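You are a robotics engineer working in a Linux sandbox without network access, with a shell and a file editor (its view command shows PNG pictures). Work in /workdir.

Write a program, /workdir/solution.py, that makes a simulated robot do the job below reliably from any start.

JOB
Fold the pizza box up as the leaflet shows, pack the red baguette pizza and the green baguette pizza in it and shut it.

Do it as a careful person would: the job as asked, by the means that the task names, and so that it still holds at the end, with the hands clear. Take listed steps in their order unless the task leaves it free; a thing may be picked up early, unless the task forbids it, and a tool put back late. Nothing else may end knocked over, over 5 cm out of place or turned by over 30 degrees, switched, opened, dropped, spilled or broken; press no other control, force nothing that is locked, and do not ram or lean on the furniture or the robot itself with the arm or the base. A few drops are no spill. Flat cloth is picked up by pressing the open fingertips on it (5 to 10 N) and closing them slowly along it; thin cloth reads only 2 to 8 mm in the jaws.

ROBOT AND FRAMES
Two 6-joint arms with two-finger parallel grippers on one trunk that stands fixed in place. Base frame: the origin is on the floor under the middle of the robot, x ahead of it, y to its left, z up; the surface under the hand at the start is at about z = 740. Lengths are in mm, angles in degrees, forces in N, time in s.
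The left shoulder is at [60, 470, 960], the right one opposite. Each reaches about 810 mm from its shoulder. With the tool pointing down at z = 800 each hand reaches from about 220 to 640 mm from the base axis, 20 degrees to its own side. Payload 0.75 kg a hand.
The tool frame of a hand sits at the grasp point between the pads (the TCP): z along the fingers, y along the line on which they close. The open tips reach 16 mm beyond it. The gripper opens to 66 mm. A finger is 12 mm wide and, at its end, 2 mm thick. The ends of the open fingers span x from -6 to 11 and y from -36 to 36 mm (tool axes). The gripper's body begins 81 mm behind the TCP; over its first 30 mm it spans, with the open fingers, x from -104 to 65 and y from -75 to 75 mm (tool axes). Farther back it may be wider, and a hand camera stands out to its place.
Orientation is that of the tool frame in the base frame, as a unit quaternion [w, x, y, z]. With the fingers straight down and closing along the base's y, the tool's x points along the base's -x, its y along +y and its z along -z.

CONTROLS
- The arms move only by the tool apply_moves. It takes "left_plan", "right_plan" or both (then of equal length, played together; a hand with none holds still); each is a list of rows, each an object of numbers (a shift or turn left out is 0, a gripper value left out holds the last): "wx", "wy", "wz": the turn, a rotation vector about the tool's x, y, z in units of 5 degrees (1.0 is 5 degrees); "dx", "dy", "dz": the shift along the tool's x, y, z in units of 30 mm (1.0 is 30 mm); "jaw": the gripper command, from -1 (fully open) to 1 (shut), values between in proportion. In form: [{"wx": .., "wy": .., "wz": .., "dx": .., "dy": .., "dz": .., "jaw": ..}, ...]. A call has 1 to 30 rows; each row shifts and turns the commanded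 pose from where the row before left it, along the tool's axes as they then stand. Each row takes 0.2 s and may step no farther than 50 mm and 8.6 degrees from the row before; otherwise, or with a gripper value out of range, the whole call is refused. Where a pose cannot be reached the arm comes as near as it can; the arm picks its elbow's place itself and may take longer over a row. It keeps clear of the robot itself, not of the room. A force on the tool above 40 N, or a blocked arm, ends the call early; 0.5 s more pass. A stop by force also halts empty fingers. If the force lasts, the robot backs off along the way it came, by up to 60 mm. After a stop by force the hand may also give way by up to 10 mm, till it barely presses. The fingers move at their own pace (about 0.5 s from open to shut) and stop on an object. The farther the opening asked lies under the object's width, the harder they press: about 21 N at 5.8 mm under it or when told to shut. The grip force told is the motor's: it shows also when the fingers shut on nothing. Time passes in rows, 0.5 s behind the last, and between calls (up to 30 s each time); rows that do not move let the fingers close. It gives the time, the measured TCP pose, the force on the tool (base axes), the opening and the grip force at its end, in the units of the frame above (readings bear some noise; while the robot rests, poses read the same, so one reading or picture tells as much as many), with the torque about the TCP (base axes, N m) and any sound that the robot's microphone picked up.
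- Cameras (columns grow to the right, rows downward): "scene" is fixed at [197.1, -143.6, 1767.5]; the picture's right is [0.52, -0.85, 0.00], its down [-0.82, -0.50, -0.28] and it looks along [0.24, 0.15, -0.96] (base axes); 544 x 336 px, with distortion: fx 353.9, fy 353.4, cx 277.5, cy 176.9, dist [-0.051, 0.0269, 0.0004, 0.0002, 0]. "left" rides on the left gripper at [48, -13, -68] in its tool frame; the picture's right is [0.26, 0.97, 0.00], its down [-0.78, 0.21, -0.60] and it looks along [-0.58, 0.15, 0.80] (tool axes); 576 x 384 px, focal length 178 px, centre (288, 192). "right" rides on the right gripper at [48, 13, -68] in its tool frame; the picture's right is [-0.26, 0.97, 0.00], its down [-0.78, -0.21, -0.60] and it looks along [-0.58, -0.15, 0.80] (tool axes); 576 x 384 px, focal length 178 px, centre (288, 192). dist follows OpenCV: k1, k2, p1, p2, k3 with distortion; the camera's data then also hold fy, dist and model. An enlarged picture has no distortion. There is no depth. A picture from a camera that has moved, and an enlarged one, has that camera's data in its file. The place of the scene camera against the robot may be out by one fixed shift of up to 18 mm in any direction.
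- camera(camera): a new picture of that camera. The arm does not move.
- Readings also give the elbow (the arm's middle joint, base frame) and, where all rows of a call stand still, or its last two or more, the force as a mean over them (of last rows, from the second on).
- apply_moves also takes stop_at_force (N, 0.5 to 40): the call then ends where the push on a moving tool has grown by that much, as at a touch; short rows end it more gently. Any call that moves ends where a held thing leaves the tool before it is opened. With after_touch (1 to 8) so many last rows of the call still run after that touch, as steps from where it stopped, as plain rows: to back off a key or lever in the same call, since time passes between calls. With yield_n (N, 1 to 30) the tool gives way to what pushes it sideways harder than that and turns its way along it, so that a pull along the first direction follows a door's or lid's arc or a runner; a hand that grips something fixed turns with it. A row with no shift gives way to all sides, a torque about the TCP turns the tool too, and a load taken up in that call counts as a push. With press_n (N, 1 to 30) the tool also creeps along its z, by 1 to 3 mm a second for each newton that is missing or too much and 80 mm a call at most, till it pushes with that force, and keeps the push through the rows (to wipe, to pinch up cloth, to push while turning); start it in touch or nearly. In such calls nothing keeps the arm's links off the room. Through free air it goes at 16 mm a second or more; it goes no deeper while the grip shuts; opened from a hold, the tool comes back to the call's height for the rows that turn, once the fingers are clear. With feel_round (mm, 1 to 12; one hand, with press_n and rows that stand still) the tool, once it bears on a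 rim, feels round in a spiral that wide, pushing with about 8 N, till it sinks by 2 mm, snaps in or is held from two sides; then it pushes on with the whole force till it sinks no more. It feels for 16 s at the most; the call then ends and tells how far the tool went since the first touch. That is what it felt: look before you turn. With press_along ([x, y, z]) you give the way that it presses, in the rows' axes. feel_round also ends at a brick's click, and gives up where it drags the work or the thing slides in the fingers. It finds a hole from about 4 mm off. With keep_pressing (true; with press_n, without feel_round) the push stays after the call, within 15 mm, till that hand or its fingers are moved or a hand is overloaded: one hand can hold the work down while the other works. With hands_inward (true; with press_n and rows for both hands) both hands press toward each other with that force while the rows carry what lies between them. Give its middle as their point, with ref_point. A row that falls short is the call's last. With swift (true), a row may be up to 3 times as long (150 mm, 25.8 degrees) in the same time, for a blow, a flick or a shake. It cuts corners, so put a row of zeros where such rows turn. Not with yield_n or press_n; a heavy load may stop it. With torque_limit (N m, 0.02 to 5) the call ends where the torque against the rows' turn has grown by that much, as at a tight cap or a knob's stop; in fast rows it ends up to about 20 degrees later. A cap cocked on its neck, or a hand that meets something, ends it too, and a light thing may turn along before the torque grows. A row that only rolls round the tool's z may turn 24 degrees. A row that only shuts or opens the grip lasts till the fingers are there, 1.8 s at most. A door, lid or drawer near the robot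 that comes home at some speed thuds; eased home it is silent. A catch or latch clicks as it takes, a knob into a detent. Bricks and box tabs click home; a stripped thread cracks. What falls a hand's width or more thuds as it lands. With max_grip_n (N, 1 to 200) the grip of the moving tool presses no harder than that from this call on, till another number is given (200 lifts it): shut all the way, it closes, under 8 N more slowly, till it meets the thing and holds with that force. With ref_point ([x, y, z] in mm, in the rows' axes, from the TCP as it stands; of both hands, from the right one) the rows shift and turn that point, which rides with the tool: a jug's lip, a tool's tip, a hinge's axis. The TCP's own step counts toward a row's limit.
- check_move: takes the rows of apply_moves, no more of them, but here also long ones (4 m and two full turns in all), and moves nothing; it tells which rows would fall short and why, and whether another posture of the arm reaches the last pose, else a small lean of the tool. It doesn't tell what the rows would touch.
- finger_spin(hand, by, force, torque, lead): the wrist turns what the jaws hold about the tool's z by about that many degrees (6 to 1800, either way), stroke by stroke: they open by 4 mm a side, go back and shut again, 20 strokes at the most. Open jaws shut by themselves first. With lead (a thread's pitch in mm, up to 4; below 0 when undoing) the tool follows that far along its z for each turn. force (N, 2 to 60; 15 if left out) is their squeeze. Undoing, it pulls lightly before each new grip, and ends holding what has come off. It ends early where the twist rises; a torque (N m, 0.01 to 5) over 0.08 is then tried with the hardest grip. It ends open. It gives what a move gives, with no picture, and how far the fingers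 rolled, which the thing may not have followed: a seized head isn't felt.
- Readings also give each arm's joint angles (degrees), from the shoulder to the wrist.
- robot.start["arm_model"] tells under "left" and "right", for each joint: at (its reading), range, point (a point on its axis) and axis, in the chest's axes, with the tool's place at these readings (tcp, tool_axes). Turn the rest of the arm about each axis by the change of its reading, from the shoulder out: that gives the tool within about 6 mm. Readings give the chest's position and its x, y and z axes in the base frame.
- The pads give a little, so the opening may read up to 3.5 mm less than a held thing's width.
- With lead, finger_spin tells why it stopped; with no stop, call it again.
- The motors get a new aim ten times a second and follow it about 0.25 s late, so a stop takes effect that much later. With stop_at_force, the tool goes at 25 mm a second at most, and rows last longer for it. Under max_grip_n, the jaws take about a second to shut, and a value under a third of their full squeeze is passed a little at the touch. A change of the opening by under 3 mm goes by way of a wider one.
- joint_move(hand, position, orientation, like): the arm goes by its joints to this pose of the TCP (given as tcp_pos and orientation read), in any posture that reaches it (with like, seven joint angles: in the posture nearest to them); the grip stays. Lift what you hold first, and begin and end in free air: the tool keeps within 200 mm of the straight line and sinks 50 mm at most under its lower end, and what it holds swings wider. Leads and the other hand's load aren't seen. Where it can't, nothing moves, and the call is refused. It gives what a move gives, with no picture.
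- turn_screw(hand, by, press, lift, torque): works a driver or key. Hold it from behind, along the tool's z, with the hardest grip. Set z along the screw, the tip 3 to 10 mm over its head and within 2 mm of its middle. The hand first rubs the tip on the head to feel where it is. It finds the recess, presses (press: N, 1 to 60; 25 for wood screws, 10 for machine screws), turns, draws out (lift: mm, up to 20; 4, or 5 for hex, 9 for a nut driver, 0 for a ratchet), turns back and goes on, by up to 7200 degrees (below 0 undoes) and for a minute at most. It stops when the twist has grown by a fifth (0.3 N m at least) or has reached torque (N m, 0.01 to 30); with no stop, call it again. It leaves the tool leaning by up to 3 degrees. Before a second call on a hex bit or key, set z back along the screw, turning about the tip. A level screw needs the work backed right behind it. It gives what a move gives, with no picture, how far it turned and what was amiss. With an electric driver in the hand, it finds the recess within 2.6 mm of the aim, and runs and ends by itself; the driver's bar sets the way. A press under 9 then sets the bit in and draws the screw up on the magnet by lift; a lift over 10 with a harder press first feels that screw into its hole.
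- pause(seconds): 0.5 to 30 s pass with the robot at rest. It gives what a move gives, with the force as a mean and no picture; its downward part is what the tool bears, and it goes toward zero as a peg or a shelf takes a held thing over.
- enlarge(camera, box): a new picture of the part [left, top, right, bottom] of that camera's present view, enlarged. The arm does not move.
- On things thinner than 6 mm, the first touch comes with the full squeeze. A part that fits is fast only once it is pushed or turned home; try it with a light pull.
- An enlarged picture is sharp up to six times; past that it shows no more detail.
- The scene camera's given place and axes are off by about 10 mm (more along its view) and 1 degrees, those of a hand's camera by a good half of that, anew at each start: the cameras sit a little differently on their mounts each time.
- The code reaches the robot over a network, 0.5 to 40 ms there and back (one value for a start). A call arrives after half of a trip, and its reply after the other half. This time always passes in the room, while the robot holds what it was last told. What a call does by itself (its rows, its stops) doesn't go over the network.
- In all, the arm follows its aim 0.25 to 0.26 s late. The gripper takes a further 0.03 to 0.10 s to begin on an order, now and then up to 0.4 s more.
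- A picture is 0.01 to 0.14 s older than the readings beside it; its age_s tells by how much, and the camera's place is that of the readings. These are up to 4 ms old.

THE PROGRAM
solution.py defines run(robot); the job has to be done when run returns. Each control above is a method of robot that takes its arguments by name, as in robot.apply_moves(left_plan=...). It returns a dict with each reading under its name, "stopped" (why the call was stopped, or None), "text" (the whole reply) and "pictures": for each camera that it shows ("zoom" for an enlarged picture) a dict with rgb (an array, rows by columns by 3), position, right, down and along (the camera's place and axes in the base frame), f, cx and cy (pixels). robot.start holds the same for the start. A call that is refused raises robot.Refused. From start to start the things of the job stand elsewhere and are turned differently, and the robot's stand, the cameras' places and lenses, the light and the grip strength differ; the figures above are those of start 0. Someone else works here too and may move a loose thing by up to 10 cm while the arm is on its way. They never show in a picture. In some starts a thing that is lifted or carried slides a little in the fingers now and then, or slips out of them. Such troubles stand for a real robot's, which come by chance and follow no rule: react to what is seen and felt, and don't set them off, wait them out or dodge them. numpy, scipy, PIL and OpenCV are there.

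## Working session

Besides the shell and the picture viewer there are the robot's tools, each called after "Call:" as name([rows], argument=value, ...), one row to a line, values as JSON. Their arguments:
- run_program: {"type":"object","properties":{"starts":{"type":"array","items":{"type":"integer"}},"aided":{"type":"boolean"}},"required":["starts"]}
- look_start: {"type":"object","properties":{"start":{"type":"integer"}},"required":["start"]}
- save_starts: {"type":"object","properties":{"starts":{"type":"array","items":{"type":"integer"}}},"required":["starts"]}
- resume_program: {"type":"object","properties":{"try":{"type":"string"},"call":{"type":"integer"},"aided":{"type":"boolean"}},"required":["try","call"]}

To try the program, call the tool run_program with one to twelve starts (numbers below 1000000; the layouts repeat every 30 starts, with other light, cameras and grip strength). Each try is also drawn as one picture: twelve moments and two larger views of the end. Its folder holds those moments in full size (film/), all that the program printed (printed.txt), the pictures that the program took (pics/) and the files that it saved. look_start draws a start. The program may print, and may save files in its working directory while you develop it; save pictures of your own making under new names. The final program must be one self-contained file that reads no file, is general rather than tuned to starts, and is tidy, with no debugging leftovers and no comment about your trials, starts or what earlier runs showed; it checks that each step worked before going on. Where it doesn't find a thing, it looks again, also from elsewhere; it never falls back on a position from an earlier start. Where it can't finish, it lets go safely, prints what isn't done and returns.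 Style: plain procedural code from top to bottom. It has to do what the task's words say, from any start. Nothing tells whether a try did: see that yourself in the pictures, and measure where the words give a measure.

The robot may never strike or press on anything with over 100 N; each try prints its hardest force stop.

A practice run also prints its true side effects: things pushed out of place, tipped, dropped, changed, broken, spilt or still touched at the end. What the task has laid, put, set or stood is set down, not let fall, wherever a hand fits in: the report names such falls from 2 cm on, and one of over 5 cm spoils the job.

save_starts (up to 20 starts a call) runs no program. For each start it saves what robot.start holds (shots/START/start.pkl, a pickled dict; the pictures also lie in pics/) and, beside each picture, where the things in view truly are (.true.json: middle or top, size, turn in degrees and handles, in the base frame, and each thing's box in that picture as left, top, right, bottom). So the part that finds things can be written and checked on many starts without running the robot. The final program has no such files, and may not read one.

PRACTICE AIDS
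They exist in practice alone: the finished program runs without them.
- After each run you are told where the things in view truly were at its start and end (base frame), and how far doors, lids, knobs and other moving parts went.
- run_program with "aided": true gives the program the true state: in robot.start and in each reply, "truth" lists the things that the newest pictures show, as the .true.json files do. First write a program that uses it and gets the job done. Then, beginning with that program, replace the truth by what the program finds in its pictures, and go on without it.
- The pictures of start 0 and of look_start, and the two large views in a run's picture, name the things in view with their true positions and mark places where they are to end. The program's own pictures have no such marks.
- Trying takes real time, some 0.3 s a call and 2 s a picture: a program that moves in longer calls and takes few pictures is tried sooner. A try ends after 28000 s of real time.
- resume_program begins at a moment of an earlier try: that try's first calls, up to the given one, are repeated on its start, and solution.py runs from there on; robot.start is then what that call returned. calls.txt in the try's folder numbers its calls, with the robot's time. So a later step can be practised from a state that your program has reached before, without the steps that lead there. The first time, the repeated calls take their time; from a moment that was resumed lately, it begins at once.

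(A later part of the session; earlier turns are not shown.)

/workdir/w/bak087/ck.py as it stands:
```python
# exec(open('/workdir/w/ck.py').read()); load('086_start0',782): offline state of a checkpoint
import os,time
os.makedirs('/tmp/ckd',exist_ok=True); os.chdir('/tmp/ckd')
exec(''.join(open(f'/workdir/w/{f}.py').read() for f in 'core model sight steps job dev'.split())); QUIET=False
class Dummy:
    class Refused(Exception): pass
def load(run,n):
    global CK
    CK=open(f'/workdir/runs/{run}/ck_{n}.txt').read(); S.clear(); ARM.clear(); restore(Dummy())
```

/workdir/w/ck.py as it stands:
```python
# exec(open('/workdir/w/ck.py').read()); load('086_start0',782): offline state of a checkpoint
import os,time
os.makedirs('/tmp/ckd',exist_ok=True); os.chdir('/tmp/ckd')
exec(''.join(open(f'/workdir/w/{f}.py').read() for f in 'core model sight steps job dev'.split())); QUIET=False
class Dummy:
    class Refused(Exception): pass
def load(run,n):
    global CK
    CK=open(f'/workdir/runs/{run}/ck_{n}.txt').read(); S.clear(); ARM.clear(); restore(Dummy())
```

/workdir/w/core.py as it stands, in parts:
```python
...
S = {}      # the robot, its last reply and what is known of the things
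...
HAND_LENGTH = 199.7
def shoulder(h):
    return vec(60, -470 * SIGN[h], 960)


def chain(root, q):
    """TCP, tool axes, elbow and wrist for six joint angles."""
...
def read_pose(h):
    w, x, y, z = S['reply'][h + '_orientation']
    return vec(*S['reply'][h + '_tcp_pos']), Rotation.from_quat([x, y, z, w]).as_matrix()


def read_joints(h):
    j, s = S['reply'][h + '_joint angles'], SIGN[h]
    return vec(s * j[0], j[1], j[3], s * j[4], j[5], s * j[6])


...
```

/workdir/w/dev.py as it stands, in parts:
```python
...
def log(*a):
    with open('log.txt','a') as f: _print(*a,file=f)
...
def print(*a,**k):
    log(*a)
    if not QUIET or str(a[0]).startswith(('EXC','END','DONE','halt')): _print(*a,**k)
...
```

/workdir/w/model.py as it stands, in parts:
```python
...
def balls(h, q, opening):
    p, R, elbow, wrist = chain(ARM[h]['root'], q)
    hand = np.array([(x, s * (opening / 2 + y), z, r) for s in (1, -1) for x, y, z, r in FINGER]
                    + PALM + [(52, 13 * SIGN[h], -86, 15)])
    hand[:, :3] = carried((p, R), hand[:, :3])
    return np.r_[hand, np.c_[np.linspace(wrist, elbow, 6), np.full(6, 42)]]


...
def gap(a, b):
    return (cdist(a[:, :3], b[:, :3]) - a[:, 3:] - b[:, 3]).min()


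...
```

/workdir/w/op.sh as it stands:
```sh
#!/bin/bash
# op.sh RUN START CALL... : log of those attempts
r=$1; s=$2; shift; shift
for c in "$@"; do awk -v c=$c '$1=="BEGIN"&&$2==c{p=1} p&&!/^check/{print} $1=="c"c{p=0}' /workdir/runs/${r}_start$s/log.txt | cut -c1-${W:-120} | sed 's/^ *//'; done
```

View /tmp/a.png

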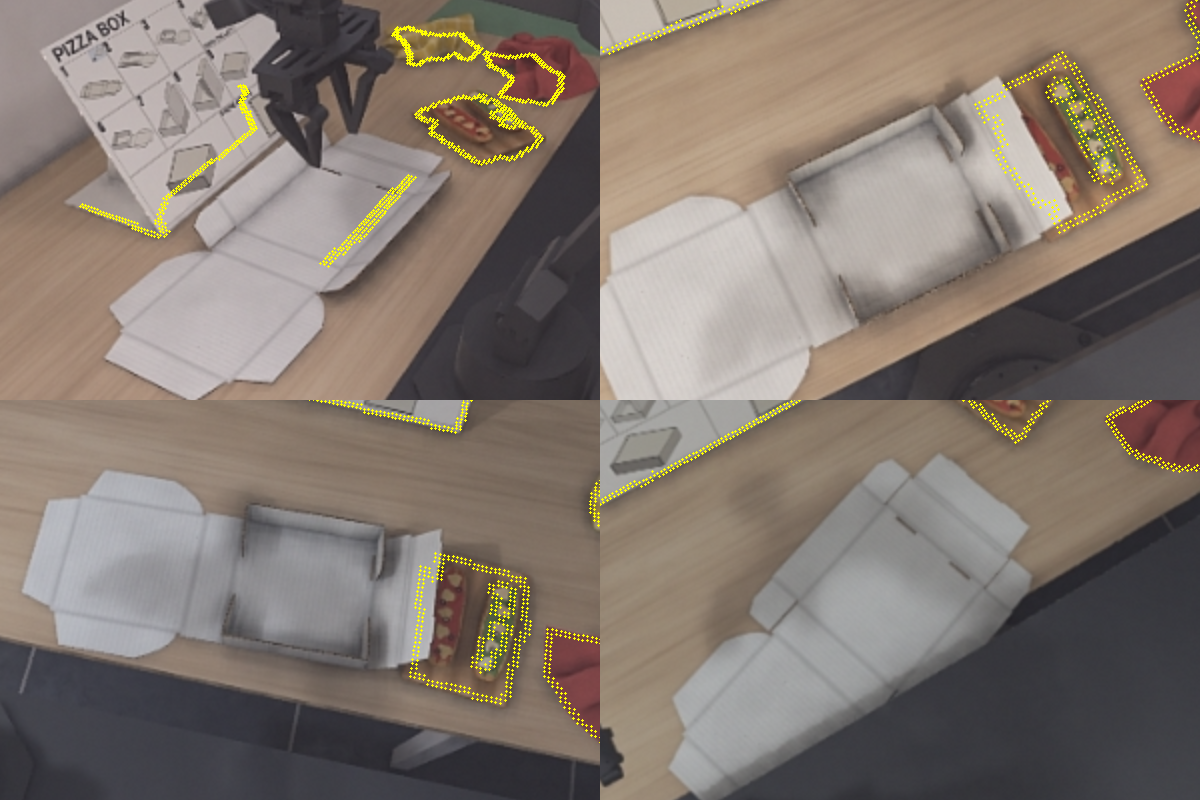

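```bash
cd /workdir; python3 - <<'E'
import glob,re
for d in sorted(glob.glob('/workdir/runs/088_*')):
    on=False;o=[]
    for l in open(d+'/log.txt'):
        w=l.split()
        if len(w)>1 and w[1]=='eased': on=True; o.append('|'+w[2]+' '+' '.join(x for x in w if x[:2] in('T=','I=','F=')))
        elif on and l.startswith('TRUE'): on=False; o.append('> '+' '.join(x for x in w if x[:2] in('T=','I=','F=')))
        elif on and 'click' in l: o.append('CLICK'*l.count('click'))
        elif on and w and w[0] in 'lr': o.append(f"{w[1]}:{w[2]}/{w[6].split(',')[2]}"+''.join(' '+x for x in w if x[:2] in('T=',)))
    print(d[-7:],' '.join(o))
E
cat > /tmp/t9.py <<'E'
exec(open('/workdir/w/ck.py').read())
import pickle
for run,n in (('088_start15',378),('088_start19',392),('088_start9',394)):
    load(run,n); L=pickle.load(open(f'/workdir/runs/{run}/log.pkl','rb'))
    for a,r,_ in L:
        if 'short by' in r['text']:
            S['reply']=r; p,R=read_pose('left'); q=read_joints('left'); c=chain(shoulder('left'),q); print(run,'tcp',p,'z',R[:,2],'x',R[:,0],'wrist',c[3],'elbow',c[2])
            b=balls('left',q,0); k=np.argsort(b[:,0]-b[:,3])[:2]; print(b[k], 'right',read_pose('right')[0],read_pose('right')[1][:,2],gap(b,balls('right',read_joints('right'),8))); break
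E
python3 /tmp/t9.py
```

```text
_start0 |0,-94,8 T=79 I=102 CLICKCLICK 4:-75,-95,58/7 13:-75,-95,58/15 T=81 21:-75,-95,58/20 T=85 26:-75,-95,58/24 T=87 held:-75,-94,57/26 T=90 > F=90? T=89? I=90?
start11 |0,-93,11 T=80 I=100 4:-75,-98,59/7 13:-75,-99,58/11 21:-78,-100,56/16 26:-79,-102,56/24 held:-79,-102,56/25 > F=90? T=80? I=99?
start12 |-1,-93,8 T=76 I=105 4:-77,-97,60/5 T=78 13:-78,-98,59/10 CLICKCLICK 21:-82,-99,57/17 26:-82,-100,57/28 held:-82,-100,57/25 > F=90? T=80? I=100?
start14 |3,-91,17 T=80 I=100 4:-76,-96,58/7 13:-76,-97,58/9 21:-77,-96,57/19 26:-78,-96,55/25 held:-78,-96,55/23 > F=90? T=80? I=99?
start15 |4,-91,19 T=73 I=107 4:-76,-96,60/2 T=75 13:-78,-96,59/12 21:-84,-98,57/17 T=78 > F=90? T=79? I=100? |-14,-94,12  4:74,-96,58/6 13:74,-96,58/13 21:74,-96,58/20 26:74,-96,58/25 T=82 held:74,-96,57/25 T=86 > F=90? T=85? I=94?
start16 |25,-94,13  4:-75,-98,60/4 T=74 CLICKCLICK 13:-75,-98,59/15 T=80 21:-75,-98,58/21 26:-75,-97,57/22 T=88 held:-75,-96,57/24 T=91 > F=90? T=90? I=89?
start17 |-1,-93,9 T=77 I=103 4:-77,-96,60/7 T=79 CLICKCLICK 13:-76,-97,60/14 T=81 21:-77,-97,60/23 T=84 26:-77,-97,59/26 T=86 held:-77,-97,59/22 T=92 > F=90? T=91? I=88?
start19 |18,-94,10  4:-76,-101,59/6 T=76 13:-77,-102,57/9 21:-77,-102,57/19 > F=90? T=78? I=101? |-13,-93,16  4:75,-96,60/8 13:75,-96,60/16 21:75,-96,60/19 26:75,-97,60/28 T=83 held:75,-96,59/25 T=88 > F=90? T=87? I=92?
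start20 |23,-93,14 T=76 I=104 CLICKCLICK 4:-74,-100,63/7 T=80 13:-74,-100,63/15 21:-74,-99,62/22 T=83 26:-74,-99,61/22 T=87 held:-74,-99,61/21 T=91 > F=90? T=90? I=89?
_start4 
_start7 
_start9 |26,-92,16  > F=90? T=72? I=108? |-14,-87,19  4:75,-93,59/6 T=75 13:75,-91,56/13 T=78 CLICKCLICK 21:75,-91,56/22 T=80 26:75,-91,56/25 held:75,-91,56/24 T=84 > F=90? T=83? I=96?
088_start15 tcp [292.    4.6 808.9] z [ 0.5 -0.5 -0.7] x [-0.2 -0.9  0.4] wrist [201.3 103.9 955.9] elbow [ 133.1  280.5 1188.7]
[[ 133.4  280.8 1191.2   42. ]
 [ 147.   245.5 1144.6   42. ]] right [395.3   9.8 776.5] [-0.  0. -1.] 17.644048600456273
088_start19 tcp [294.1 -18.2 808. ] z [ 0.5 -0.5 -0.7] x [-0.2 -0.9  0.5] wrist [199.2  76.8 954.8] elbow [ 132.   266.8 1177. ]
[[ 132.2  267.6 1180.    42. ]
 [ 145.7  229.6 1135.5   42. ]] right [405.1 -23.9 766.7] [-0. -0. -1.] 32.76601693737646
088_start9 tcp [325.9  38.2 861.4] z [ 0.5 -0.4 -0.8] x [-0.1  0.9 -0.5] wrist [ 225.8  120.9 1012.3] elbow [ 131.5  319.4 1216.6]
[[ 131.3  317.3 1217.3   42. ]
 [ 150.2  277.6 1176.5   42. ]] right [426.8  17.2 775.9] [ 0.3  0.  -1. ] 3.4169093327550577
```

```bash
cd /workdir; cat > /tmp/t10.py <<'E'
exec(open('/workdir/w/ck.py').read())
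import pickle,glob
rows=[]
for d in sorted(glob.glob('/workdir/runs/08[78]_*')):
    for a,r,_ in pickle.load(open(d+'/log.pkl','rb')):
        for h in a:
            p,R=a[h][3]; w=p-R[:,2]*HAND_LENGTH
            if np.hypot(*w[:2])<255: rows.append((round(np.hypot(*w[:2])),*np.round(w).astype(int),h[0],'BODY' if "robot's body" in r['text'] else '',d[-11:]))
rows.sort(); last={}
for r in rows:
    k=(r[-1],r[1]//15,r[2]//25,r[3]//30,r[5])
    if k not in last: last[k]=1; print(*r)
E
python3 /tmp/t10.py | head -24
```

```text
156 155 17 1002 l  /088_start0
170 169 12 955 l  /088_start0
170 170 11 970 l  /088_start0
181 180 19 1007 l  087_start22
193 192 14 976 l  087_start22
193 192 18 940 l  087_start22
196 195 14 970 l  087_start22
201 176 97 1046 l  088_start19
201 176 99 1012 l  088_start19
203 146 141 1146 l  088_start19
205 182 93 1014 l  /087_start5
205 183 91 1049 l  /087_start5
210 192 85 1001 l  088_start19
213 200 73 1002 l  /087_start5
213 200 76 976 l  088_start19
214 198 80 949 l  088_start19
215 198 84 933 l BODY 088_start19
216 198 86 1005 l  /087_start6
216 205 69 968 l  /087_start5
218 179 125 1046 l  088_start15
219 178 127 1011 l  088_start15
219 206 77 932 l BODY /087_start5
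219 208 69 958 l  /087_start5
220 207 75 939 l  /087_start5
```

```bash
cd /workdir; W=120 w/op.sh 088 12 571 | head -12; W=150 w/op.sh 088 14 900; W=150 w/op.sh 088 15 808; W=200 w/op.sh 088 17 784; grep -A1 -h "^c784" runs/088_start17/log.txt; grep -h PIZZAS runs/088_start17/log.txt | cut -c1-220; W=120 w/op.sh 088 19 720 | head -14; W=120 w/op.sh 088 15 585
```

```text
BEGIN 571 overfold fw
l shut 86,260,33 e 1,-5,4 f 3,-1,-2 o 6,5 fw=72
l shut 85,260,35 e 2,-4,3 f 0,1,2 o 5,21 fw=68
l 21 78,259,38 e -3,-3,-5 f -2,0,11 o 6,20 fw=81
l 42 74,258,38 e -8,-3,-11 f -4,6,34 o 10,21 fw=88
l  72,258,38 e -9,-3,-14 f 1,7,39 o 10,21 fw=91
the left hand is caught
STOP 582 row 1 (left hand): 40 N at 40 N (the readings
the arm stopped: stopped in row 1 (left hand): the force on the tool passed its limit at 40 N (the readings are from aft
TRUE [390, 95, 741] 5.0 ns=90? fs=90? nfe=90? ffe=90? nbe=93 fbe=93 F=90? T=80? I=100? fw=62
c571 overfold fw l10 393,94,5 q91 
BEGIN 900 pack green
r down 26,-338,19 e -1,-1,0 f -3,-1,1 o 62,0 
r grip 27,-337,18 e -2,-2,0 f -2,0,2 o 42,10 
STOP 911 row 11 (right hand): the held thing left the tool
the arm stopped: stopped in row 11 (right hand): the held thing left the tool; the commanded pose is now the measured one
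TRUE [390, 116, 741] -11.0 ns=90? fs=89? nfe=90? ffe=90? nbe=92 fbe=93? F=90? T=81? I=98? B=38? lid=8 nw=89 fw=90 flap=60
c900 pack green r2 386,115,-10 q94 
BEGIN 808 pack green
r down 201,-290,23 e -3,0,-2 f 0,1,0 o 62,0 
r grip 201,-292,22 e -3,1,-1 f -1,0,4 o 42,10 
STOP 818 row 6 (right hand): the held thing left the tool
the arm stopped: stopped in row 6 (right hand): the held thing left the tool; the commanded pose is now the measured one
TRUE [382, 86, 741] 0.0 ns=90? fs=89? nfe=90? ffe=90? nbe=90? fbe=93? F=90? T=85? I=94? B=38 lid=8 nw=89 fw=88 flap=61
c808 pack green r-4 381,86,0 q92 
BEGIN 784 pack green
r down -8,-369,29 e 1,-1,-12 f -6,-6,22 o 61,0 
r grip -5,-368,17 e -2,-1,0 f -1,1,1 o 0,4 
the fingers missed the green pizza
TRUE [400, 86, 741] -1.0 ns=90? fs=90? nfe=90? ffe=90? nbe=91? fbe=93? F=90? T=91? I=88? B=38? lid=7 nw=88 fw=91 flap=59
c784 pack green r5 402,85,0 q84 
c784 pack green r5 402,85,0 q84 
   z 746.0 m0.57 [array([32.2,  3.4,  0.4])]
PIZZAS {} {'red': '407,-218,91', 'green': '404,-287,87'} [('red', '404,-217,761', '-17,-295,21', 92), ('gre', '403,-285,761', '-19,-363,21', 87)]
PIZZAS {'red': '32,3,0'} {'green': '404,-287,87'} [('red', '432,89,752', '30,4,12', 0), ('gre', '403,-285,761', '4,-370,21', 87)]
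PIZZAS {'red': '32,3,0'} {'green': '415,-222,86'} [('red', '432,89,752', '30,4,12', 0), ('gre', '414,-220,761', '15,-305,21', 86)]
PIZZAS {'red': '32,3,0', 'green': '-29,3,-2'} {} [('red', '432,89,752', '30,4,12', 0), ('gre', '372,89,752', '-30,4,12', -1)]
BEGIN 720 lid
r holds -49,-19,3 e -1,-1,0 f 0,-1,24 o 0,24 lid=-0
STOP 732 row 6 (left hand): the held thing left the tool
STOP 736 row 1 (right hand): 40 N at 40 N (the reading
the arm stopped: stopped in row 1 (right hand): the force on the tool passed its limit at 40 N (the readings are from af
TRUE [410, 95, 741] 1.0 ns=90? fs=89? nfe=90? ffe=90? nbe=88? fbe=96? F=90? T=87? I=92? nw=88 fw=90 flap=60
c720 lid l10 416,100,2 q75 
BEGIN 585 lift nw
STOP 590 row 4 (left hand): 40 N at 43 N (the readings
the arm stopped: stopped in row 4 (left hand): the force on the tool passed its limit at 43 N (the readings are from aft
TRUE [404, 98, 742] 3.0 ns=89? fs=89? nfe=90? ffe=90? nbe=90 fbe=94? F=90? T=85? I=94? fw=88
c585 lift nw l12 404,98,3 q95 
```

```bash
cd /workdir; ls w; wc -l w/core.py w/model.py w/sight.py w/steps.py w/job.py w/dev.py; cat w/mk2.sh; cat w/e0.py
```

```text
bak087
bun.py
cache.txt
ck.py
core.py
core_v1.py.txt
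core_v2.py.txt
core_v3.py.txt
core_v4.py.txt
data22.pkl
data22.py
dev.py
dev_old.py
dev_v1.py.txt
dev_v2.py.txt
dev_v3.py.txt
dry.py
e0.py
e1.py
e10.py
e11.py
e12.py
e13.py
e14.py
e15.py
e16.py
e17.py
e18.py
e19.py
e2.py
e20.py
e21.py
e22.py
e23.py
e24.py
e25.py
e26.py
e3.py
e4.py
e5.py
e6.py
e7.py
e8.py
e9.py
ed.py
feas.py
geo.py
job.py
job_v3.py.txt
job_v4.py.txt
lay.py
lf.py
lg.py
lg2.py
lg3.py
lib.py
m0.png
m1.png
m2.png
mk.sh
mk2.sh
mock.py
model.py
model_v1.py.txt
model_v2.py.txt
model_v3.py.txt
model_v4.py.txt
mont.py
off.py
op.sh
opl.sh
ov.py
plot.py
prim.py
pz.py
rect0.png
sight.py
sight_v2.py.txt
sight_v3.py.txt
sight_v4.py.txt
sm.py
sm2.py
steps.py
steps_Idom.py.txt
steps_v1.py.txt
steps_v2.py.txt
steps_v3.py.txt
steps_v4.py.txt
t.png
t1.png
t1.py
t2.png
t2.py
t3.py
t4.py
t5.py
t6.py
t7.py
tile.py
top.py
v1.py
vis.py
  394 w/core.py
  239 w/model.py
  490 w/sight.py
  751 w/steps.py
  181 w/job.py
  121 w/dev.py
 2176 total
#!/bin/bash
# mk2.sh [runs/X/ck_N.txt] files...
cd /workdir
CK=""; if [[ $1 == *ck_* ]]; then CK=$(cat $1); shift; fi
(cat w/core.py w/model.py w/sight.py w/steps.py; cat w/job.py 2>/dev/null; cat w/dev.py; echo "CK='$CK'"; cat "$@") > solution.py; python3 -m py_compile solution.py
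STOP_AT=lambda: D['ops']>70
```

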